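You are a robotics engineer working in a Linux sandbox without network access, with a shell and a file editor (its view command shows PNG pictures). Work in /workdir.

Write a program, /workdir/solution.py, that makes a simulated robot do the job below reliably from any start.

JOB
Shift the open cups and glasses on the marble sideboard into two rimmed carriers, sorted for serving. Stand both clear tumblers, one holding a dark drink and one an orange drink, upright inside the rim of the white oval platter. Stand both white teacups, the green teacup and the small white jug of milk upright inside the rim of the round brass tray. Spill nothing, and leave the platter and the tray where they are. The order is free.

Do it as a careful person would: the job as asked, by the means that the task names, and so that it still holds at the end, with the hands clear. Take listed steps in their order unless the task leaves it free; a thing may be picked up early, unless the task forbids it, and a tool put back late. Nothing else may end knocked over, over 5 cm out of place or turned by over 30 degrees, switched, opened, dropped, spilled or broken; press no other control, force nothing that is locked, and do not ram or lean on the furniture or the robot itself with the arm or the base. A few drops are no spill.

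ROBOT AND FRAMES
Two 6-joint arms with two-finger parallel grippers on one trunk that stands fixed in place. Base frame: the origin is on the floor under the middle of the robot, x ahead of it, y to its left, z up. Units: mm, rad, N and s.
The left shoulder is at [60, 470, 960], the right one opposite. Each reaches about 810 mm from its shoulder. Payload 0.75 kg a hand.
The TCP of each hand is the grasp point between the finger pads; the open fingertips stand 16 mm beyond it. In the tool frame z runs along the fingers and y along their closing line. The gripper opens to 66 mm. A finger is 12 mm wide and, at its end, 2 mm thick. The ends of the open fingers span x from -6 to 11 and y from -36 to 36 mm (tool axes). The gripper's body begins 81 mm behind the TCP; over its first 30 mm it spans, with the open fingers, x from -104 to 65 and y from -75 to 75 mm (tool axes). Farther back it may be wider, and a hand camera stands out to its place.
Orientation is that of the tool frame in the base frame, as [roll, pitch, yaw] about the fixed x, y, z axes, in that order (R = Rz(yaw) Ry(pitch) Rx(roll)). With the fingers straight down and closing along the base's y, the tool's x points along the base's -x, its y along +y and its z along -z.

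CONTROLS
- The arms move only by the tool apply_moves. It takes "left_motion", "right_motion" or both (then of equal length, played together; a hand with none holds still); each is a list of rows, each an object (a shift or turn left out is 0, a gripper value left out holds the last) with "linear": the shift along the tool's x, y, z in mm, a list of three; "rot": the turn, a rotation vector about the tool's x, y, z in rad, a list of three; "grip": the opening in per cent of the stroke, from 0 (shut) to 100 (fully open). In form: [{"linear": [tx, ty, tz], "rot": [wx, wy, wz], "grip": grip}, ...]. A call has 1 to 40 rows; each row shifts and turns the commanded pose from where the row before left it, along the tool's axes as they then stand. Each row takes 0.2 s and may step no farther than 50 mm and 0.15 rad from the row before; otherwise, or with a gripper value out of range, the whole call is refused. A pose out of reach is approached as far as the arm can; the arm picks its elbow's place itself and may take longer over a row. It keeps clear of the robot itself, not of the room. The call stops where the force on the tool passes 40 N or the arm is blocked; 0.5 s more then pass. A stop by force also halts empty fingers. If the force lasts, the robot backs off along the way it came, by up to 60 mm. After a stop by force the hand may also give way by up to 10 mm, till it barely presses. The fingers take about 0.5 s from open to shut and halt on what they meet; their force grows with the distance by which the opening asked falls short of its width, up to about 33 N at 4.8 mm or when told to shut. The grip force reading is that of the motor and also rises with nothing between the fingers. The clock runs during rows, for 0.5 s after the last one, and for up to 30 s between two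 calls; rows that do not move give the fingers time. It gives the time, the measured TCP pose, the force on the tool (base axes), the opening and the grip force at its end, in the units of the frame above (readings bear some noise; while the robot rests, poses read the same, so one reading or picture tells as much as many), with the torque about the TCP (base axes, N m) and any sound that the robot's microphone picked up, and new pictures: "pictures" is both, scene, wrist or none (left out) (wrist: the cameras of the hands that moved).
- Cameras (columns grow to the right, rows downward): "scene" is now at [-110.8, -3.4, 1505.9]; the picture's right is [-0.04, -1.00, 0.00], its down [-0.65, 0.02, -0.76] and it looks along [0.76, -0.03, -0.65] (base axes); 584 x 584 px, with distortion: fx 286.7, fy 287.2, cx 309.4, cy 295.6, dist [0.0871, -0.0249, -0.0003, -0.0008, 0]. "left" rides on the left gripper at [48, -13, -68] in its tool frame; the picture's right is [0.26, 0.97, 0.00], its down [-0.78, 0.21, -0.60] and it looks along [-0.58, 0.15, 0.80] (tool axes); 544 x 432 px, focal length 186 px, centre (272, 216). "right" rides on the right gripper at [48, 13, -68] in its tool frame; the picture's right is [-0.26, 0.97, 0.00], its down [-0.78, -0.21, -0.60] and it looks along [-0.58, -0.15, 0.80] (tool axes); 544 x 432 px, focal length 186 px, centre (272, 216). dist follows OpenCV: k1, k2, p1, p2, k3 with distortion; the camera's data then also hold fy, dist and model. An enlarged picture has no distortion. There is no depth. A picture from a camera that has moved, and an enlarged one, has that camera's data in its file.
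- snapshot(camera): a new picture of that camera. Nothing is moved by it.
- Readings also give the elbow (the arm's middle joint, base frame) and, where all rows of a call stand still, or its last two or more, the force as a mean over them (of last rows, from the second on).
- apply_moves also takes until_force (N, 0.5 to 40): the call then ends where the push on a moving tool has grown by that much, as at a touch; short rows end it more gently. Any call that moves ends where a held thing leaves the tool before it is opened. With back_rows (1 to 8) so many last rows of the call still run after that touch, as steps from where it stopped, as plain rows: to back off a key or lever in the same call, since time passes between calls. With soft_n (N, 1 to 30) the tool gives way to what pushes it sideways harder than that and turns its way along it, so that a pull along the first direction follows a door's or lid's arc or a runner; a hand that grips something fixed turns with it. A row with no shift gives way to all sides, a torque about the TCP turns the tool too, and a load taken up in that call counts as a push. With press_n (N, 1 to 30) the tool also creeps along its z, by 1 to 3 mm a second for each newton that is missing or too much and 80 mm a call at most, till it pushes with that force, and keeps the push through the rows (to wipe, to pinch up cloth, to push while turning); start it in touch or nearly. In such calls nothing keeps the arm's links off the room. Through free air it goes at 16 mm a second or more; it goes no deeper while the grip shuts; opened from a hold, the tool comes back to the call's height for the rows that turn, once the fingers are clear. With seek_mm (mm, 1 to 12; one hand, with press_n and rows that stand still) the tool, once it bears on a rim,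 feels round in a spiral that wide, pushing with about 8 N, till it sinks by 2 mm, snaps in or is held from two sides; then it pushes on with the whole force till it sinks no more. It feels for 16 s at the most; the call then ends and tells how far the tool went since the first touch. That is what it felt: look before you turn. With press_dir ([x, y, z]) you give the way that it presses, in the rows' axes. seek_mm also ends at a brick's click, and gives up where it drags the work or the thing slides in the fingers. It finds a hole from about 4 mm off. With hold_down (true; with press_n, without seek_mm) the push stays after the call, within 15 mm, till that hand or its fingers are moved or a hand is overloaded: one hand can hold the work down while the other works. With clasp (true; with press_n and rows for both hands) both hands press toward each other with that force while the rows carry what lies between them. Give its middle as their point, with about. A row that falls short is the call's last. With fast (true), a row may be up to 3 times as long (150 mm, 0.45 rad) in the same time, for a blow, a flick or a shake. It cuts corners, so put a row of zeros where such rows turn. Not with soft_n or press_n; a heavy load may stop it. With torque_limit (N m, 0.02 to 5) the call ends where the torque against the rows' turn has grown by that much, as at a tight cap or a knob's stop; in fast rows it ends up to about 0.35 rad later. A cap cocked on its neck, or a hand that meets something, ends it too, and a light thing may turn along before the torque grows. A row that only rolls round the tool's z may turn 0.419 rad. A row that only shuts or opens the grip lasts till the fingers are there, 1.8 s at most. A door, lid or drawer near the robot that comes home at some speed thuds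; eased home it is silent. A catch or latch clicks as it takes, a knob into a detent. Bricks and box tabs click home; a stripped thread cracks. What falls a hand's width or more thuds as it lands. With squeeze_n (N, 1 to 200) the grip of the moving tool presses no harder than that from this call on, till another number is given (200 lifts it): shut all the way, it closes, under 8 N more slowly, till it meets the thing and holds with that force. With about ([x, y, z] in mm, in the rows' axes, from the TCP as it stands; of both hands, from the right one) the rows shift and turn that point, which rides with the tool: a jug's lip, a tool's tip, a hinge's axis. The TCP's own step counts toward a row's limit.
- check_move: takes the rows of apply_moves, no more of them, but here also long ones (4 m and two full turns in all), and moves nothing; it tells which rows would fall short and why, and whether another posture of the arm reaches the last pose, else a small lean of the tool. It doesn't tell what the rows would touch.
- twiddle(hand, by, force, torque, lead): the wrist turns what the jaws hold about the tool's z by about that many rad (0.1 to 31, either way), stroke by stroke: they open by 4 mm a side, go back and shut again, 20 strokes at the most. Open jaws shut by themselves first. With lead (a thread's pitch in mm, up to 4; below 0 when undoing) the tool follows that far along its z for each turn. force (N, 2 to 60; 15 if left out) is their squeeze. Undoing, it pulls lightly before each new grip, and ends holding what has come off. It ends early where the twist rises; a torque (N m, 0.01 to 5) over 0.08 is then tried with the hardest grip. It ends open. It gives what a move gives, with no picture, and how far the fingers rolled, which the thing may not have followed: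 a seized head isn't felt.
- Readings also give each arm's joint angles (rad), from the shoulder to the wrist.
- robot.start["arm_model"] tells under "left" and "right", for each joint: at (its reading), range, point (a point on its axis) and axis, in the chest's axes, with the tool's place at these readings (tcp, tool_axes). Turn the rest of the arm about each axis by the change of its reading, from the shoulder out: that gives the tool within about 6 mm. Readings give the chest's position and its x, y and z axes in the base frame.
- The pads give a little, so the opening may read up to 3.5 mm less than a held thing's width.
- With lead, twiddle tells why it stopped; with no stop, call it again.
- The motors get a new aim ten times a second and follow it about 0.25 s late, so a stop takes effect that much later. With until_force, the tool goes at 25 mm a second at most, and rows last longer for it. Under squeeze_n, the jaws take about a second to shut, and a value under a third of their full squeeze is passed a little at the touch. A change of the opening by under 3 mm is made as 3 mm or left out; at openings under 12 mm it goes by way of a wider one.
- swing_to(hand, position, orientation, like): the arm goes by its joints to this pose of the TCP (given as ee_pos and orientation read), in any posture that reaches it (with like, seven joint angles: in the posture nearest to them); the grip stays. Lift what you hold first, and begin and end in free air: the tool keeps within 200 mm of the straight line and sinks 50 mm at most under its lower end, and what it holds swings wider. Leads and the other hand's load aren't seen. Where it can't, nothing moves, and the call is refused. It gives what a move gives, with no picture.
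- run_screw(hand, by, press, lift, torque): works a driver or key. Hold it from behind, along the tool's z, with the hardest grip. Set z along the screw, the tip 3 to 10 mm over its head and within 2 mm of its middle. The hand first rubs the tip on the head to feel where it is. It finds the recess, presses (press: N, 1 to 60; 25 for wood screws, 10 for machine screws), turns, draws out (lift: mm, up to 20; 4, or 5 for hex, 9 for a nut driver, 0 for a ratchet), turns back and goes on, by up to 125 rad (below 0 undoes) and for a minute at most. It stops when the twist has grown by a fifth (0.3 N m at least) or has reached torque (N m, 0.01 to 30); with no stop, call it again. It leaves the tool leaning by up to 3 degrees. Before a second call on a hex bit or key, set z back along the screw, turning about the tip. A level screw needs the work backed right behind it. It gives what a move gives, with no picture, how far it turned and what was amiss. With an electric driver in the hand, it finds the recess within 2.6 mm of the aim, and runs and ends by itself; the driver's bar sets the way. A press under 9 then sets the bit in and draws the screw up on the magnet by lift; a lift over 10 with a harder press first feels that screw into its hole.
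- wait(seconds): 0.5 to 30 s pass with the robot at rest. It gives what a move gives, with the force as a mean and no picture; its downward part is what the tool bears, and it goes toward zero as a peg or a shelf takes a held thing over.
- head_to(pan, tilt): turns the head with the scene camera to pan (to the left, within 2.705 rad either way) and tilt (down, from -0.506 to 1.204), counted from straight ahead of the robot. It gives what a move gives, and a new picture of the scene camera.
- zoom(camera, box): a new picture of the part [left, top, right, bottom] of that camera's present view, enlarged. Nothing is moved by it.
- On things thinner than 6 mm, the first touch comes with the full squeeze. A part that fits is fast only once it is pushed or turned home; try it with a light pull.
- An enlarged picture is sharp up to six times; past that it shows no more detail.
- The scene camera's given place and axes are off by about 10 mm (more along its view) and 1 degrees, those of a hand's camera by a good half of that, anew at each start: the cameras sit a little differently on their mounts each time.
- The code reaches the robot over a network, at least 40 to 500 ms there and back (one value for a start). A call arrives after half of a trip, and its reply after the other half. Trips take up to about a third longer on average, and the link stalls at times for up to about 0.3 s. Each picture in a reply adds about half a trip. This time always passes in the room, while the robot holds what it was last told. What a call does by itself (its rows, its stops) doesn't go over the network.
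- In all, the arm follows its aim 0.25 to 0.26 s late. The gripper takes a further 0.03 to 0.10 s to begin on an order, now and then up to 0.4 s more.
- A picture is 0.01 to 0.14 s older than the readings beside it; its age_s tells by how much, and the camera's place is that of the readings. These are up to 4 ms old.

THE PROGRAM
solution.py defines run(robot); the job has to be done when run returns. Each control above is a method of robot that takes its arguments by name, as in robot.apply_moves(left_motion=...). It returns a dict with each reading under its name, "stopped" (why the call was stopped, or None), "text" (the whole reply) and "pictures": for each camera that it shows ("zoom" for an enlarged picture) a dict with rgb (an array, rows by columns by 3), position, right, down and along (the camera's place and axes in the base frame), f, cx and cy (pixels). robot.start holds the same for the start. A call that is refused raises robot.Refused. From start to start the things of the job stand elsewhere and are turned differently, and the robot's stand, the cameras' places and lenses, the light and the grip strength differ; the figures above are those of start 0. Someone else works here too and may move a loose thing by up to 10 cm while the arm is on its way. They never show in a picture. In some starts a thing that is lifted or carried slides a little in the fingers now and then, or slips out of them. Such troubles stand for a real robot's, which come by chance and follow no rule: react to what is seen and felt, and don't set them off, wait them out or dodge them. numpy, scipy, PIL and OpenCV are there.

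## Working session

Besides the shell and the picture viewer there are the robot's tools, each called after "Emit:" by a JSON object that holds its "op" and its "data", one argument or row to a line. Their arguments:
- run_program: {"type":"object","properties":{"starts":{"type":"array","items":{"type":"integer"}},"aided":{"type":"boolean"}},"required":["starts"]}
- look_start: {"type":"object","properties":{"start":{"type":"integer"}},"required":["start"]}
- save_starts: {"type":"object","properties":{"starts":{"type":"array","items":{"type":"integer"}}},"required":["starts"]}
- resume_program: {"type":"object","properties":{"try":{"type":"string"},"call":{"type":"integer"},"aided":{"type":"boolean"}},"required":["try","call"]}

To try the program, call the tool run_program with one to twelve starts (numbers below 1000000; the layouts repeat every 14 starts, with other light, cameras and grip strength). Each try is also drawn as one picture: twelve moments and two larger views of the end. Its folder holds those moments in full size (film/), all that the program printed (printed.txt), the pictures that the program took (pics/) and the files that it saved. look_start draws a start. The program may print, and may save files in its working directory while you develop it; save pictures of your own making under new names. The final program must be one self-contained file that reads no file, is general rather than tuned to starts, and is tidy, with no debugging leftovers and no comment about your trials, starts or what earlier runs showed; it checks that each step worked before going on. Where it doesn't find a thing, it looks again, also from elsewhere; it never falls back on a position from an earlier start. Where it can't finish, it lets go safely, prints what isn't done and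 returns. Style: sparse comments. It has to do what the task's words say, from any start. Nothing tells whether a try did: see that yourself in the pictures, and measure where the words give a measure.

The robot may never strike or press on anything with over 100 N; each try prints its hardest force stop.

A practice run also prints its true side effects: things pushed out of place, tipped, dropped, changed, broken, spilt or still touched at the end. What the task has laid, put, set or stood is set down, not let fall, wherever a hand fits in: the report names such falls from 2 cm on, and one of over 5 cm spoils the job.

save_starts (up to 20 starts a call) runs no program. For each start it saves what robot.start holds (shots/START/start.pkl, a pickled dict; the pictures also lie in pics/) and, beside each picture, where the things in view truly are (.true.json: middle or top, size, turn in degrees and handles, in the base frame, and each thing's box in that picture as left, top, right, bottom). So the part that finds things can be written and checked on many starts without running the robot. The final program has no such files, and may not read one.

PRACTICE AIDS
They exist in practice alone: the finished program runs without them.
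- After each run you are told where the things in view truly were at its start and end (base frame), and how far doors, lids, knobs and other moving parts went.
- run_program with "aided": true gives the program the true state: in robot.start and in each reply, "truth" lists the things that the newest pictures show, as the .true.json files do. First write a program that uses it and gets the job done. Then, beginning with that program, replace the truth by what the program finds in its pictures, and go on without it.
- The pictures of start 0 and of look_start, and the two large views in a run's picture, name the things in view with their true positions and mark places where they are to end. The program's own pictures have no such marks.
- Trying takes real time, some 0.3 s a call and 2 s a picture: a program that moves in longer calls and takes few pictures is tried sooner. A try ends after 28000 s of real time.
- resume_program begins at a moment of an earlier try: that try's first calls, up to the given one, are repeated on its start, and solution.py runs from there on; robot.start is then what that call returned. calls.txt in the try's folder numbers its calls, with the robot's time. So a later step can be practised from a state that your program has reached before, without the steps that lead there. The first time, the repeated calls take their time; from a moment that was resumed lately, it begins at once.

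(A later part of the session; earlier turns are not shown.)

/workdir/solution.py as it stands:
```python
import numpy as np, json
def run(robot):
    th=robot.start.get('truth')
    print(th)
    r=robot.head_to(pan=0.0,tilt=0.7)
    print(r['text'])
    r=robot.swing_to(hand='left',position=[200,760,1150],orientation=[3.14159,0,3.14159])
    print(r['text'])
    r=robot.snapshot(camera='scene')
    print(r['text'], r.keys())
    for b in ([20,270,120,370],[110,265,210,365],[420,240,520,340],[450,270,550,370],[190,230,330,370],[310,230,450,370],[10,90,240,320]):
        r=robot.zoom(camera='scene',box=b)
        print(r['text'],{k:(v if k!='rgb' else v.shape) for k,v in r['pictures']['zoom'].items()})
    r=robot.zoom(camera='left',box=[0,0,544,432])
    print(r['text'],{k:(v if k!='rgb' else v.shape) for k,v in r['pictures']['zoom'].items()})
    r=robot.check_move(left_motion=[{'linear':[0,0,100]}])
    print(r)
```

Emit:
{"op": "run_program", "data": {
  "starts": [0],
  "aided": true
}}

```text
start 0: the program ran to its end; ended at 6 s after 12 calls; force stops 0; side effects: urn left flower was pushed out of place; urn left flower was pushed out of place; urn left flower was pushed out of place; urn left flower was pushed out of place; urn left flower was pushed out of place; urn left flower was pushed out of place; picture: runs/002_start0/film.png
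truly, at the start (base frame, mm): tumbler middle [588.0, -481.0, 976.0], turned 116.0 degrees; platter top [535.0, -210.0, 936.0], turned 0.0 degrees; tumbler middle [389.0, -412.0, 976.0], turned -61.0 degrees; teacup middle [423.0, -550.0, 961.0], turned 83.0 degrees; brass tray top [520.0, 90.0, 933.0], turned -90.0 degrees; teacup middle [389.0, 342.0, 961.0], turned 88.0 degrees; teacup middle [530.0, 342.0, 961.0], turned 90.0 degrees; milk jug middle [435.0, 552.0, 980.0], turned -101.0 degrees; drawer key middle [365.0, 40.0, 842.0], turned to -0.0 degrees (shut 0.0, open 90.0); brass tray middle [520.0, 90.0, 943.0], turned -90.0 degrees; candle drawer ring middle [352.0, -695.0, 832.0], turned to 0.0 degrees (shut 0.0, open 120.0); silk daisy middle [547.0, 357.0, 1181.0], turned -90.0 degrees; silk marigold middle [588.0, 319.0, 1181.0], turned -90.0 degrees; silk marigold middle [570.0, 344.0, 1212.0], turned -90.0 degrees; silk marigold middle [609.0, 308.0, 1205.0], turned -90.0 degrees; silk marigold middle [546.0, 409.0, 1181.0], turned -90.0 degrees
truly, at the end (base frame, mm): tumbler middle [588.0, -481.0, 976.0], turned 116.0 degrees; platter top [535.0, -210.0, 936.0], turned 0.0 degrees; tumbler middle [389.0, -412.0, 976.0], turned -61.0 degrees; teacup middle [423.0, -550.0, 961.0], turned 83.0 degrees; brass tray top [520.0, 90.0, 933.0], turned -90.0 degrees; teacup middle [389.0, 342.0, 961.0], turned 88.0 degrees; teacup middle [530.0, 342.0, 961.0], turned 90.0 degrees; milk jug middle [435.0, 552.0, 980.0], turned -101.0 degrees; candle drawer ring middle [352.0, -695.0, 832.0], turned to 0.0 degrees (shut 0.0, open 120.0); linen drawer ring middle [352.0, 795.0, 832.0], turned to 0.0 degrees (shut 0.0, open 120.0); silk marigold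 middle [560.0, 526.0, 1218.0], turned -140.0 degrees; silk daisy middle [504.0, 432.0, 1181.0], turned -110.0 degrees; silk marigold middle [525.0, 466.0, 1212.0], turned -160.0 degrees; silk marigold middle [583.0, 516.0, 1181.0], turned -180.0 degrees
truly, parts that move: drawer key turns from 0 (shut) to 90 (open) degrees: -0 at the start, -0 to -0 on the way, -0 at the end; candle drawer ring turns from 0 (shut) to 120 (open) degrees: 0 at the start, 0 to 0 on the way, 0 at the end; linen drawer ring turns from 0 (shut) to 120 (open) degrees: 0 at the start, 0 to 0 on the way, 0 at the end
 it has an f, cx and cy of its own {'position': array([ 154.9,  753.3, 1209.4]), 'right': array([-0.2576,  0.9661, -0.0224]), 'down': array([0.7845, 0.2226, 0.5788]), 'along': array([ 0.5641,  0.1315, -0.8151]), 'f': 186.4, 'cx': 272.0, 'cy': 216.0, 'age_s': 0.054, 'rgb': (432, 544, 3)}
{'stopped': None, 'text': 'every row is in reach', 'every row is in reach': '', 'truth': [{'name': 'tumbler', 'centre': [588.0, -481.0, 976.0], 'size': [80.0, 78.0, 92.0], 'yaw': 116.0, 'tilt': 0, 'foot_top_z': [930.0, 1022.0]}, {'name': 'platter', 'top': [535.0, -210.0, 936.0], 'size': [191.0, 132.0], 'yaw': 0.0}, {'name': 'tumbler', 'centre': [389.0, -412.0, 976.0], 'size': [80.0, 78.0, 92.0], 'yaw': -61.0, 'tilt': 0, 'foot_top_z': [930.0, 1022.0]}, {'name': 'teacup', 'centre': [423.0, -550.0, 961.0], 'size': [112.0, 86.0, 62.0], 'yaw': 83.0, 'tilt': 0, 'foot_top_z': [930.0, 992.0], 'handles': [[430.0, -498.0, 970.0]]}, {'name': 'brass tray', 'top': [520.0, 90.0, 933.0], 'size': [228.0, 228.0], 'yaw': -90.0}, {'name': 'teacup', 'centre': [389.0, 342.0, 961.0], 'size': [112.0, 86.0, 62.0], 'yaw': 88.0, 'tilt': 0, 'foot_top_z': [930.0, 992.0], 'handles': [[391.0, 394.0, 970.0]]}, {'name': 'teacup',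 'centre': [530.0, 342.0, 961.0], 'size': [112.0, 86.0, 62.0], 'yaw': 90.0, 'tilt': 0, 'foot_top_z': [930.0, 992.0], 'handles': [[530.0, 394.0, 970.0]]}, {'name': 'milk jug', 'centre': [435.0, 552.0, 980.0], 'size': [115.0, 75.0, 100.0], 'yaw': -101.0, 'tilt': 0, 'foot_top_z': [930.0, 1030.0], 'handles': [[424.0, 500.0, 994.0]]}, {'name': 'candle drawer ring', 'centre': [352.0, -695.0, 832.0], 'moves': 'turns', 'axis': [0.0, 1.0, 0.0], 'pivot': [352.0, -695.0, 857.0], 'now': 0.0, 'shut_open': [0.0, 120.0]}, {'name': 'linen drawer ring', 'centre': [352.0, 795.0, 832.0], 'moves': 'turns', 'axis': [0.0, 1.0, 0.0], 'pivot': [352.0, 795.0, 857.0], 'now': 0.0, 'shut_open': [0.0, 120.0]}, {'name': 'silk marigold', 'centre': [560.0, 526.0, 1218.0], 'size': [68.0, 128.0, 209.0], 'yaw': -140.0, 'tilt': 1, 'foot_top_z': [1112.0, 1325.0]}, {'name': 'silk daisy', 'centre': [504.0, 432.0, 1181.0], 'size': [70.0, 124.0, 135.0], 'yaw': -110.0, 'tilt': 1, 'foot_top_z': [1112.0, 1250.0]}, {'name': 'silk marigold', 'centre': [525.0, 466.0, 1212.0], 'size': [94.0, 113.0, 197.0], 'yaw': -160.0, 'tilt': 1, 'foot_top_z': [1113.0, 1312.0]}, {'name': 'silk marigold', 'centre': [583.0, 516.0, 1181.0], 'size': [56.0, 124.0, 134.0], 'yaw': -180.0, 'tilt': 1, 'foot_top_z': [1112.0, 1249.0]}], 'pictures': {}}
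```

```bash
cd /workdir; ls -R runs/002_start0; cat runs/002_start0/calls.txt; cut -c1-700 runs/002_start0/printed.txt | tail -n +2 | head -70
```

```text
runs/002_start0:
calls.txt
film
film.png
pics
printed.txt
solution.py

runs/002_start0/film:
00_0s.png
01_0s.png
02_1s.png
03_1s.png
04_1s.png
05_1s.png
06_5s.png
07_5s.png
08_5s.png
09_5s.png
10_6s.png
11_6s.png

runs/002_start0/pics:
000_left.json
000_left.png
000_right.json
000_right.png
000_scene.json
000_scene.png
001_scene.json
001_scene.png
003_scene.json
003_scene.png
004_zoom.json
004_zoom.png
005_zoom.json
005_zoom.png
006_zoom.json
006_zoom.png
007_zoom.json
007_zoom.png
008_zoom.json
008_zoom.png
009_zoom.json
009_zoom.png
010_zoom.json
010_zoom.png
011_zoom.json
011_zoom.png
1 1.1 s head_to
2 4.4 s swing_to
3 4.5 s snapshot
4 4.7 s zoom
5 4.8 s zoom
6 5.0 s zoom
7 5.1 s zoom
8 5.3 s zoom
9 5.4 s zoom
10 5.6 s zoom
11 5.7 s zoom
12 5.9 s check_move
clock: 1.1
left_ee_pos: [273.9, 96.7, 1142.9]
left_orientation: [3.129, -0.005, -3.142]
left_force: [-2.1, 2.0, -2.1]
left_torque: [-0.08, -0.08, 0.02]
left_opening: 66.0
left_gripper_force: 0.1
left_joint angles: [1.051, 0.349, 0.0, 0.808, 0.0, 1.998, 1.049]
left_elbow: [138.9, 332.9, 1222.1]
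right_ee_pos: [249.8, -660.1, 1137.1]
right_orientation: [3.122, -0.021, 3.141]
right_force: [-2.6, 1.6, -3.5]
right_torque: [-0.13, -0.19, -0.01]
right_opening: 66.0
right_gripper_force: 0.2
right_joint angles: [-0.785, -0.251, 0.0, 1.581, 0.0, 1.84, -0.785]
right_elbow: [48.0, -457.9, 1264.8]
chest position: [-0.1, -0.1, 959.9]
chest axes: [[1.0, 0.0, 0.0], [0.0, 1.0, 0.0], [0.0, 0.0, 1.0]]
head pan, tilt: [0.0, 0.702]
clock: 4.4
left_ee_pos: [202.4, 764.5, 1141.2]
left_orientation: [-3.116, -0.016, -3.14]
left_force: [7.7, 14.0, 10.7]
left_torque: [-0.21, 0.3, 0.07]
left_opening: 66.0
left_gripper_force: 0.0
left_joint angles: [-1.119, -0.052, 0.0, 1.361, -0.003, 1.864, -1.119]
left_elbow: [79.0, 509.1, 1263.0]
right_ee_pos: [249.8, -660.2, 1137.3]
right_orientation: [3.122, -0.019, 3.141]
right_force: [-2.3, 1.3, -2.8]
right_torque: [-0.07, -0.19, 0.03]
right_opening: 66.0
right_gripper_force: 0.1
right_joint angles: [-0.785, -0.251, 0.0, 1.581, 0.0, 1.84, -0.785]
right_elbow: [48.0, -457.9, 1264.8]
chest position: [-0.1, -0.1, 959.9]
chest axes: [[1.0, 0.0001, 0.0], [-0.0001, 1.0, 0.0], [0.0, 0.0, 1.0]]
head pan, tilt: [0.0, 0.702]
taken dict_keys(['stopped', 'text', 'taken', 'truth', 'pictures'])
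6.05 times; it has an f, cx and cy of its own {'position': array([-1.1060e+02,  1.0000e-01,  1.5063e+03]), 'right': array([ 4.e-04, -1.e+00,  0.e+00]), 'down': array([-6.452e-01, -3.000e-04, -7.640e-01]), 'along': array([ 7.640e-01,  3.000e-04, -6.452e-01]), 'f': 1735.6, 'cx': 1670.5, 'cy': 149.7, 'age_s': 0.026, 'rgb': (584, 584, 3)}
5.93 times; it has an f, cx and cy of its own {'position': array([-1.1060e+02,  1.0000e-01,  1.5063e+03]), 'right': array([ 4.e-04, -1.e+00,  0.e+00]), 'down': array([-6.452e-01, -3.000e-04, -7.640e-01]), 'along': array([ 7.640e-01,  3.000e-04, -6.452e-01]), 'f': 1700.3, 'cx': 1152.9, 'cy': 179.0, 'age_s': 0.053, 'rgb': (584, 584, 3)}
5.93 times; it has an f, cx and cy of its own {'position': array([-1.1060e+02,  1.0000e-01,  1.5063e+03]), 'right': array([ 4.e-04, -1.e+00,  0.e+00]), 'down': array([-6.452e-01, -3.000e-04, -7.640e-01]), 'along': array([ 7.640e-01,  3.000e-04, -6.452e-01]), 'f': 1700.3, 'cx': -634.3, 'cy': 324.3, 'age_s': 0.027, 'rgb': (584, 584, 3)}
5.98 times; it has an f, cx and cy of its own {'position': array([-1.1060e+02,  1.0000e-01,  1.5063e+03]), 'right': array([ 4.e-04, -1.e+00,  0.e+00]), 'down': array([-6.452e-01, -3.000e-04, -7.640e-01]), 'along': array([ 7.640e-01,  3.000e-04, -6.452e-01]), 'f': 1714.2, 'cx': -807.9, 'cy': 149.8, 'age_s': 0.053, 'rgb': (584, 584, 3)}
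4.20 times; it has an f, cx and cy of its own {'position': array([-1.1060e+02,  1.0000e-01,  1.5063e+03]), 'right': array([ 4.e-04, -1.e+00,  0.e+00]), 'down': array([-6.452e-01, -3.000e-04, -7.640e-01]), 'along': array([ 7.640e-01,  3.000e-04, -6.452e-01]), 'f': 1204.9, 'cx': 495.8, 'cy': 273.7, 'age_s': 0.037, 'rgb': (584, 584, 3)}
4.20 times; it has an f, cx and cy of its own {'position': array([-1.1060e+02,  1.0000e-01,  1.5063e+03]), 'right': array([ 4.e-04, -1.e+00,  0.e+00]), 'down': array([-6.452e-01, -3.000e-04, -7.640e-01]), 'along': array([ 7.640e-01,  3.000e-04, -6.452e-01]), 'f': 1204.3, 'cx': 0.5, 'cy': 273.5, 'age_s': 0.054, 'rgb': (584, 584, 3)}
2.64 times; it has an f, cx and cy of its own {'position': array([-1.1060e+02,  1.0000e-01,  1.5063e+03]), 'right': array([ 4.e-04, -1.e+00,  0.e+00]), 'down': array([-6.452e-01, -3.000e-04, -7.640e-01]), 'along': array([ 7.640e-01,  3.000e-04, -6.452e-01]), 'f': 755.5, 'cx': 750.6, 'cy': 520.0, 'age_s': 0.037, 'rgb': (584, 584, 3)}
1.00 times; it has an f, cx and cy of its own {'position': array([ 154.9,  753.3, 1209.4]), 'right': array([-0.2576,  0.9661, -0.0224]), 'down': array([0.7845, 0.2226, 0.5788]), 'along': array([ 0.5641,  0.1315, -0.8151]), 'f': 186.4, 'cx': 272.0, 'cy': 216.0, 'age_s': 0.054, 'rgb': (432, 544, 3)}
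{'stopped': None, 'text': 'every row is in reach', 'every row is in reach': '', 'truth': [{'name': 'tumbler', 'centre': [588.0, -481.0, 976.0], 'size': [80.0, 78.0, 92.0], 'yaw': 116.0, 'tilt': 0, 'foot_top_z': [930.0, 1022.0]}, {'name': 'platter', 'top': [535.0, -210.0, 936.0], 'size': [191.0, 132.0], 'yaw': 0.0}, {'name': 'tumbler', 'centre': [389.0, -412.0, 976.0], 'size': [80.0, 78.0, 92.0], 'yaw': -61.0, 'tilt': 0, 'foot_top_z': [930.0, 1022.0]}, {'name': 'teacup', 'centre': [423.0, -550.0, 961.0], 'size': [112.0, 86.0, 62.0], 'yaw': 83.0, 'tilt': 0, 'foot_top_z': [930.0, 992.0], 'handles': [[430.0, -498.0, 970.0]]}, {'name': 'brass tray', 'top': [520.0, 90.0, 933.0], 'size': [228.0, 22
```

View /workdir/runs/002_start0/film.png

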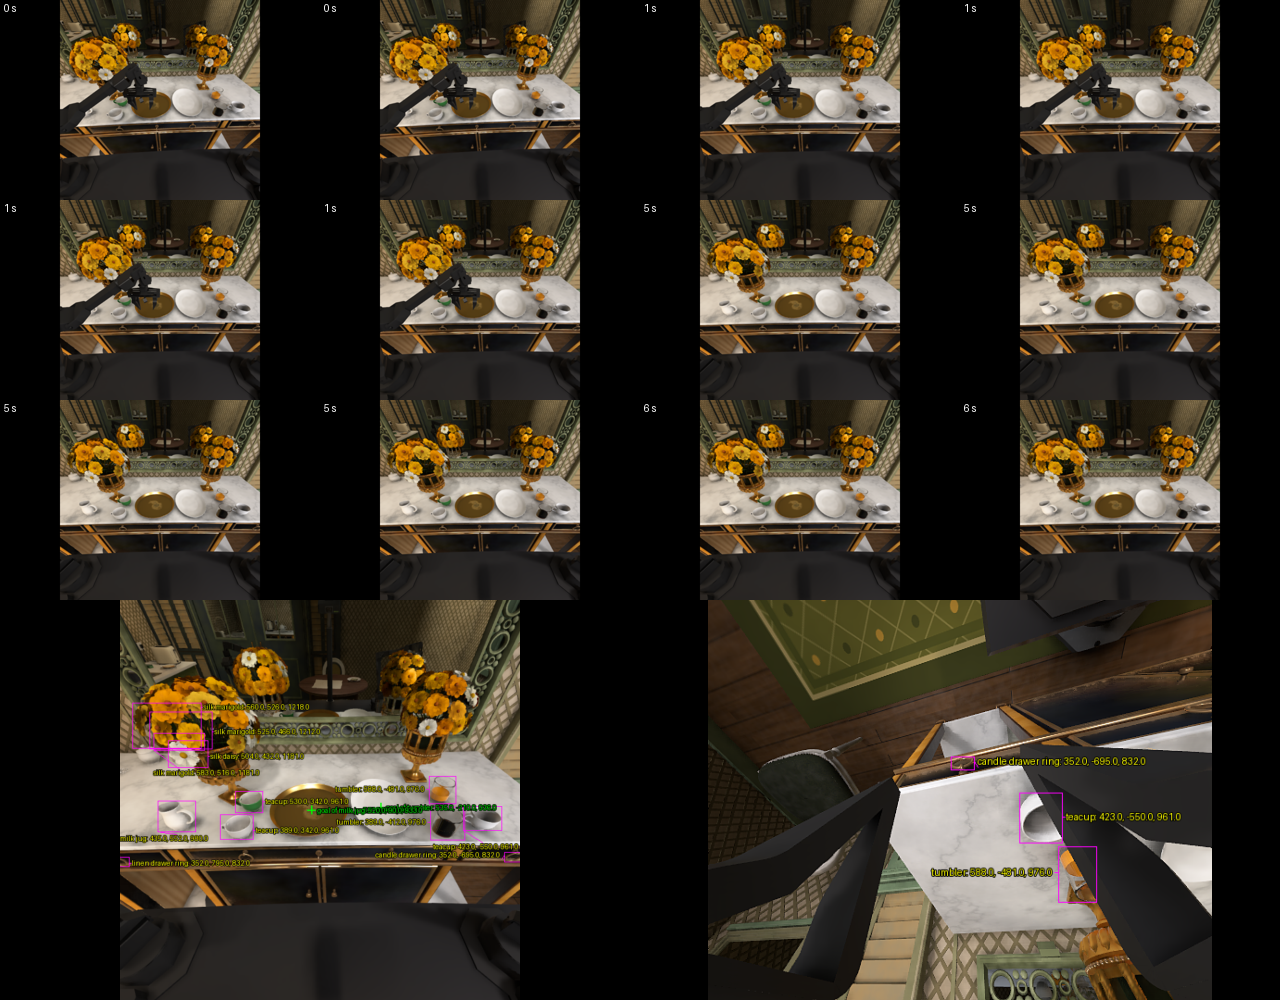

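```bash
cd /workdir; cat > mont.py <<'E'
import sys
from PIL import Image, ImageDraw
def mont(files,out,cols=3,scale=1.0):
    ims=[Image.open(f).convert('RGB') for f in files]
    w=int(max(i.width for i in ims)*scale);h=int(max(i.height for i in ims)*scale)
    rows=(len(ims)+cols-1)//cols
    W=Image.new('RGB',(w*cols,h*rows))
    for k,i in enumerate(ims):
        if scale!=1: i=i.resize((int(i.width*scale),int(i.height*scale)),Image.LANCZOS)
        ImageDraw.Draw(i).text((3,3),files[k].split('/')[-1],fill=(255,0,255))
        W.paste(i,(w*(k%cols),h*(k//cols)))
    W.save(out)
if __name__=='__main__':
    mont(sys.argv[4:],sys.argv[1],int(sys.argv[2]),float(sys.argv[3]))
E
python3 mont.py /tmp/m.png 3 1 runs/002_start0/pics/00[4-9]_zoom.png runs/002_start0/pics/010_zoom.png runs/002_start0/pics/003_scene.png
```

```text
(no output)
```

View /tmp/m.png

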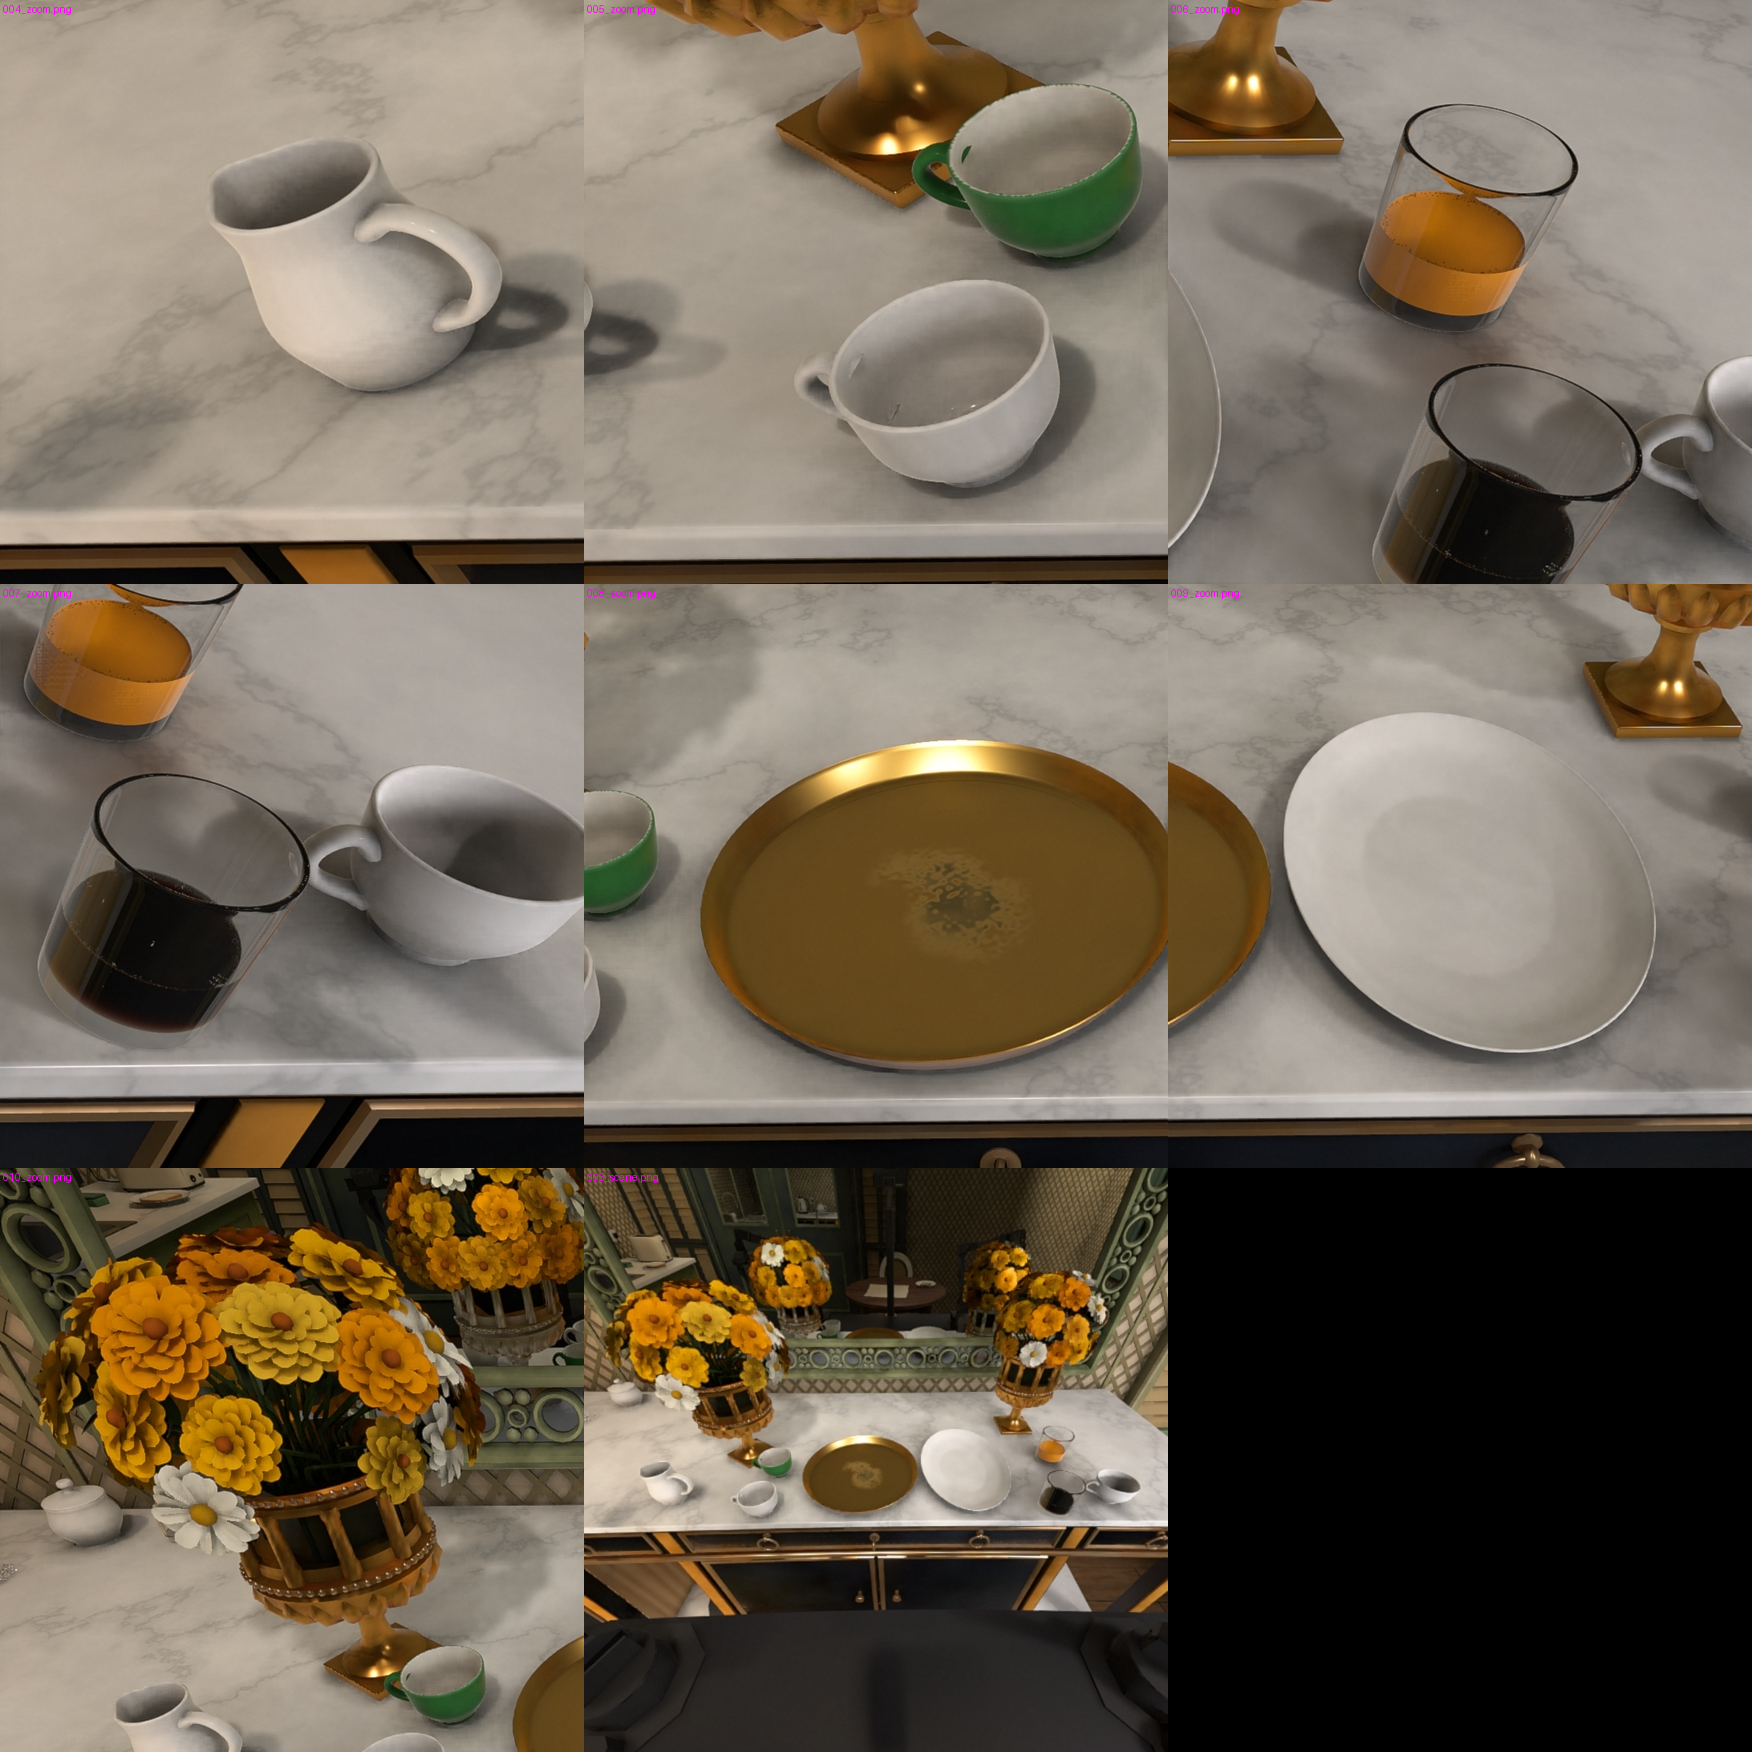

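```bash
cd /workdir; cat > base.py <<'E'
import numpy as np, json, pickle
from scipy.spatial.transform import Rotation as Rot
np.set_printoptions(precision=1,suppress=True,linewidth=200)
def pose(r,h): return np.array(r[h+'_ee_pos'],float), Rot.from_euler('xyz',r[h+'_orientation']).as_matrix()
DOWN=np.diag([-1.,1,-1])
def ori(yaw,tilt,flip=False):
    R=Rot.from_euler('z',yaw,degrees=True).as_matrix()@Rot.from_euler('y',-tilt,degrees=True).as_matrix()@DOWN
    return R@np.diag([-1,-1,1]) if flip else R
def rows(p0,R0,p1,R1,step=30,astep=0.12,grip=None):
    w=Rot.from_matrix(R0.T@R1).as_rotvec()
    n=int(max(1,np.ceil(np.linalg.norm(p1-p0)/step),np.ceil(np.linalg.norm(w)/astep)))
    out=[];R=R0
    for i in range(n):
        d={'linear':(R.T@(p1-p0)/n).tolist(),'rot':(w/n).tolist()}
        if grip is not None: d['grip']=grip
        out.append(d);R=R@Rot.from_rotvec(w/n).as_matrix()
    return out
class A:
    def __init__(s,robot):
        s.robot=robot;s.r=robot.start;s.cmd={h:pose(s.r,h) for h in('left','right')}
    def go(s,h,p,R,step=30,astep=0.12,grip=None,**kw):
        p=np.array(p,float)
        rw=rows(*s.cmd[h],p,R,step,astep,grip)
        for i in range(0,len(rw),40):
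            s.r=s.robot.apply_moves(**{h+'_motion':rw[i:i+40]},**kw)
        s.cmd[h]=(p,R)
        q,Q=pose(s.r,h)
        print(h,'cmd',p,'err',q-p,'rot',np.degrees(Rot.from_matrix(Q@R.T).as_rotvec()),'F',s.r[h+'_force'],'open',s.r[h+'_opening'],s.r[h+'_gripper_force'],'stop',s.r['stopped'],'t',s.r['clock'])
        return s.r
def proj(c,P):
    d=np.atleast_2d(P)-c['position'];z=d@c['along'];x=d@c['right']/z;y=d@c['down']/z
    if 'dist' in c:
        k1,k2,p1,p2,k3=c['dist'];r2=x*x+y*y;g=1+k1*r2+k2*r2*r2+k3*r2**3
        x,y=x*g+2*p1*x*y+p2*(r2+2*x*x),y*g+p1*(r2+2*y*y)+2*p2*x*y
    return np.stack([c['cx']+c['f']*x,c['cy']+c.get('fy',c['f'])*y],-1)
def zoom_at(robot,cam,name,P,half):
    u,v=proj(cam,P)[0];H,W=cam['rgb'].shape[:2]
    hv=half*H/W
    u=np.clip(u,half,W-half);v=np.clip(v,hv,H-hv)
    return robot.zoom(camera=name,box=[int(u-half),int(v-hv),int(u+half),int(v+hv)])
E
cat > e1.py <<'E'
def run(robot):
    a=A(robot)
    for i in range(3): a.go('right',*a.cmd['right'])
    a.go('left',[250,250,1150],ori(0,0))
    a.go('left',[200,400,1150],ori(0,0))
    a.go('left',[200,650,1150],ori(45,0))
    for i in range(3): a.go('left',*a.cmd['left'])
    a.go('right',[280,-450,1150],ori(0,0))
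    a.go('right',[400,-100,1100],ori(0,0))
    cam=robot.head_to(pan=0,tilt=0.7)['pictures']['scene']
    zoom_at(robot,cam,'scene',[400,-100,1200],90)
    a.go('right',[400,-100,1100],ori(80,0))
    zoom_at(robot,cam,'scene',[400,-100,1200],90)
    a.go('right',[380,50,1100],ori(90,90),pictures='both')
    zoom_at(robot,cam,'scene',[380,-50,1100],90)
    R=ori(90,90)
    for ang in (-40,50,-130):
        a.go('right',[380,50,1130],R@Rot.from_euler('z',ang,degrees=True).as_matrix(),pictures='both')
        zoom_at(robot,cam,'scene',[380,-50,1130],80)
        zoom_at(robot,cam,'scene',[380,10,1130],45)
    a.go('right',*a.cmd['right'],grip=0,pictures='both')
    zoom_at(robot,cam,'scene',[380,10,1130],45)
    a.go('right',[380,50,1130],R@Rot.from_euler('z',-40,degrees=True).as_matrix(),pictures='both')
    zoom_at(robot,cam,'scene',[380,10,1130],45)
    print(a.r['text'])
E
cat base.py e1.py > solution.py
```

```text
(no output)
```

Emit:
{"op": "run_program", "data": {
  "starts": [0]
}}

```text
start 0: the program ran to its end; ended at 41 s after 30 calls; force stops 0; side effects: none; picture: runs/003_start0/film.png
truly, at the start (base frame, mm): tumbler middle [588.0, -481.0, 976.0], turned 116.0 degrees; platter top [535.0, -210.0, 936.0], turned 0.0 degrees; tumbler middle [389.0, -412.0, 976.0], turned -61.0 degrees; teacup middle [423.0, -550.0, 961.0], turned 83.0 degrees; brass tray top [520.0, 90.0, 933.0], turned -90.0 degrees; teacup middle [389.0, 342.0, 961.0], turned 88.0 degrees; teacup middle [530.0, 342.0, 961.0], turned 90.0 degrees; milk jug middle [435.0, 552.0, 980.0], turned -101.0 degrees; drawer key middle [365.0, 40.0, 842.0], turned to -0.0 degrees (shut 0.0, open 90.0); brass tray middle [520.0, 90.0, 943.0], turned -90.0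 degrees; candle drawer ring middle [352.0, -695.0, 832.0], turned to 0.0 degrees (shut 0.0, open 120.0); silk daisy middle [547.0, 357.0, 1181.0], turned -90.0 degrees; silk marigold middle [588.0, 319.0, 1181.0], turned -90.0 degrees; silk marigold middle [570.0, 344.0, 1212.0], turned -90.0 degrees; silk marigold middle [609.0, 308.0, 1205.0], turned -90.0 degrees; silk marigold middle [546.0, 409.0, 1181.0], turned -90.0 degrees
truly, at the end (base frame, mm): tumbler middle [588.0, -481.0, 976.0], turned 116.0 degrees; tumbler middle [389.0, -412.0, 976.0], turned -61.0 degrees; teacup middle [423.0, -550.0, 961.0], turned 83.0 degrees; brass tray top [520.0, 90.0, 933.0], turned -90.0 degrees; teacup middle [389.0, 342.0, 961.0], turned 88.0 degrees; teacup middle [530.0, 342.0, 961.0], turned 90.0 degrees; milk jug middle [435.0, 552.0, 980.0], turned -101.0 degrees; brass tray middle [520.0, 90.0, 943.0], turned -90.0 degrees; drawer key middle [365.0, 40.0, 842.0], turned to -0.0 degrees (shut 0.0, open 90.0); silk marigold middle [588.0, 319.0, 1181.0], turned -90.0 degrees; silk daisy middle [547.0, 357.0, 1181.0], turned -90.0 degrees; silver drawer middle [574.0, 50.0, 814.0], slid to 0.0 (shut 0.0, open 400.0); silk marigold middle [609.0, 308.0, 1205.0], turned -90.0 degrees; serving platter middle [535.0, -210.0, 944.0], turned 0.0 degrees; silk marigold middle [551.0, 481.0, 1183.0], turned -90.0 degrees; silk marigold middle [570.0, 344.0, 1212.0], turned -90.0 degrees
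truly, parts that move: drawer key turns from 0 (shut) to 90 (open) degrees: -0 at the start, -0 to -0 on the way, -0 at the end; candle drawer ring turns from 0 (shut) to 120 (open) degrees: 0 at the start, 0 to 0 on the way, 0 at the end; silver drawer ring turns from 0 (shut) to 120 (open) degrees: 0 at the start, 0 to 0 on the way, 0 at the end; linen drawer ring turns from 0 (shut) to 120 (open) degrees: 0 at the start, 0 to 0 on the way, 0 at the end; silver drawer slides from 0 (shut) to 400 (open) mm: 0 at the start, 0 to 0 on the way, 0 at the end
-1.9  0.1 -0.5] F [-4.9, -6.9, -9.5] open 66.0 0.0 stop None t 8.4
left cmd [ 200.  650. 1150.] err [-2.3  0.4 -7.5] rot [-1.9  0.1 -0.3] F [-5.6, -8.0, -9.1] open 66.0 0.1 stop None t 9.2
left cmd [ 200.  650. 1150.] err [-2.3  0.5 -7.3] rot [-1.8  0.  -0.3] F [-4.6, -7.0, -8.5] open 66.0 0.1 stop None t 10.0
left cmd [ 200.  650. 1150.] err [-2.2  0.6 -7.2] rot [-1.8  0.  -0.3] F [-3.8, -8.1, -7.6] open 66.0 0.0 stop None t 10.8
right cmd [ 280. -450. 1150.] err [-2.2 -0.4 -2.3] rot [-0.5  0.2  0.1] F [-8.6, -0.8, -9.9] open 66.0 0.1 stop None t 13.0
right cmd [ 400. -100. 1100.] err [-1.1 -1.3 -7.5] rot [-1.1  0.1  0. ] F [-11.9, -14.4, -9.3] open 66.0 0.1 stop None t 16.2
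right cmd [ 400. -100. 1100.] err [ 0.3 -0.2 -6.4] rot [-1.2 -0.1 -0.2] F [-3.6, -5.6, -2.0] open 66.0 0.0 stop None t 20.6
right cmd [ 380.   50. 1100.] err [ 1.9 -0.1 -7.2] rot [-1.7 -0.5 -0.2] F [0.3, 0.5, 5.2] open 66.0 0.0 stop None t 24.1
right cmd [ 380.   50. 1130.] err [  3.6   3.2 -32.2] rot [-2.9  1.8  0.2] F [0.9, -0.8, -6.6] open 66.0 0.0 stop None t 26.1
right cmd [ 380.   50. 1130.] err [  2.5   4.  -30.5] rot [-3.   1.1  0.2] F [-0.9, -1.5, -6.0] open 66.0 0.1 stop None t 30.0
right cmd [ 380.   50. 1130.] err [  3.    3.8 -28. ] rot [-2.8  0.8 -0. ] F [5.2, 4.4, -4.7] open 66.0 0.0 stop None t 36.4
right cmd [ 380.   50. 1130.] err [  2.8   3.8 -27.6] rot [-2.8  0.9 -0. ] F [7.4, 6.8, -4.2] open 0.0 25.1 stop None t 38.0
right cmd [ 380.   50. 1130.] err [  2.7   3.6 -26.5] rot [ -2.5 -30.4   0.7] F [11.8, 11.9, -1.2] open 0.0 25.2 stop None t 40.9
clock: 40.9
left_ee_pos: [198.6, 652.4, 1143.9]
left_orientation: [-3.121, -0.017, -2.358]
left_force: [-1.4, -1.5, 0.3]
left_torque: [-0.02, 0.05, -0.03]
left_opening: 66.0
left_gripper_force: 0.2
left_joint angles: [-0.937, -0.377, 0.0, 1.669, 0.019, 1.871, -0.15]
left_elbow: [27.0, 426.0, 1261.0]
right_ee_pos: [382.7, 53.6, 1103.5]
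right_orientation: [-1.618, 0.342, -0.016]
right_force: [11.8, 11.9, -1.2]
right_torque: [-0.21, -0.1, -0.23]
right_opening: 0.0
right_gripper_force: 25.2
right_joint angles: [0.787, 0.41, 0.0, 1.496, 1.834, 0.819, 3.061]
right_elbow: [183.1, -347.0, 1211.0]
right hand out of reach, approached as far as the arm can: row 10 (row 10: joint 6 at its end (1 is at the shoulder); short by 1.0 mm and 0.087 rad)
right joints allow a turn about the tool's z of: [0.0, -6.109]
chest position: [-0.1, -0.1, 959.9]
chest axes: [[1.0, 0.0, 0.0], [0.0, 1.0, 0.0], [0.0, 0.0, 1.0]]
head pan, tilt: [0.0, 0.702]
```

```bash
cd /workdir; head -12 runs/003_start0/printed.txt; ls runs/003_start0/pics/*.png; python3 mont.py /tmp/m.png 3 1 runs/003_start0/pics/*_zoom.png
```

```text
right cmd [ 249.6 -660.2 1137. ] err [0.2 0.1 0.1] rot [-0.1  0.   0. ] F [-2.3, 2.3, -4.9] open 66.0 0.1 stop None t 0.8
right cmd [ 249.6 -660.2 1137. ] err [0.2 0.1 0.2] rot [-0.1 -0.1  0. ] F [-3.0, 1.7, -3.8] open 66.0 0.0 stop None t 1.6
right cmd [ 249.6 -660.2 1137. ] err [0.2 0.  0.2] rot [-0.1 -0.1  0. ] F [-2.9, 1.9, -4.5] open 66.0 0.2 stop None t 2.4
left cmd [ 250.  250. 1150.] err [-0.8 -1.4 -1.3] rot [ 0.1  0.1 -0.2] F [7.6, -9.7, 11.3] open 66.0 0.0 stop None t 4.2
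left cmd [ 200.  400. 1150.] err [2.4 1.3 1.3] rot [-0.9 -0.1 -0. ] F [7.0, -4.0, 7.7] open 66.0 0.0 stop None t 6.0
left cmd [ 200.  650. 1150.] err [-2.1 -1.  -7.7] rot [-1.9  0.1 -0.5] F [-4.9, -6.9, -9.5] open 66.0 0.0 stop None t 8.4
left cmd [ 200.  650. 1150.] err [-2.3  0.4 -7.5] rot [-1.9  0.1 -0.3] F [-5.6, -8.0, -9.1] open 66.0 0.1 stop None t 9.2
left cmd [ 200.  650. 1150.] err [-2.3  0.5 -7.3] rot [-1.8  0.  -0.3] F [-4.6, -7.0, -8.5] open 66.0 0.1 stop None t 10.0
left cmd [ 200.  650. 1150.] err [-2.2  0.6 -7.2] rot [-1.8  0.  -0.3] F [-3.8, -8.1, -7.6] open 66.0 0.0 stop None t 10.8
right cmd [ 280. -450. 1150.] err [-2.2 -0.4 -2.3] rot [-0.5  0.2  0.1] F [-8.6, -0.8, -9.9] open 66.0 0.1 stop None t 13.0
right cmd [ 400. -100. 1100.] err [-1.1 -1.3 -7.5] rot [-1.1  0.1  0. ] F [-11.9, -14.4, -9.3] open 66.0 0.1 stop None t 16.2
right cmd [ 400. -100. 1100.] err [ 0.3 -0.2 -6.4] rot [-1.2 -0.1 -0.2] F [-3.6, -5.6, -2.0] open 66.0 0.0 stop None t 20.6
runs/003_start0/pics/000_left.png
runs/003_start0/pics/000_right.png
runs/003_start0/pics/000_scene.png
runs/003_start0/pics/014_scene.png
runs/003_start0/pics/015_zoom.png
runs/003_start0/pics/017_zoom.png
runs/003_start0/pics/018_right.png
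runs/003_start0/pics/018_scene.png
runs/003_start0/pics/019_zoom.png
runs/003_start0/pics/020_right.png
runs/003_start0/pics/020_scene.png
runs/003_start0/pics/021_zoom.png
runs/003_start0/pics/022_zoom.png
runs/003_start0/pics/023_right.png
runs/003_start0/pics/023_scene.png
runs/003_start0/pics/024_zoom.png
runs/003_start0/pics/025_zoom.png
runs/003_start0/pics/026_right.png
runs/003_start0/pics/026_scene.png
runs/003_start0/pics/027_zoom.png
runs/003_start0/pics/028_zoom.png
runs/003_start0/pics/029_right.png
runs/003_start0/pics/029_scene.png
runs/003_start0/pics/030_zoom.png
runs/003_start0/pics/031_right.png
runs/003_start0/pics/031_scene.png
runs/003_start0/pics/032_zoom.png
```

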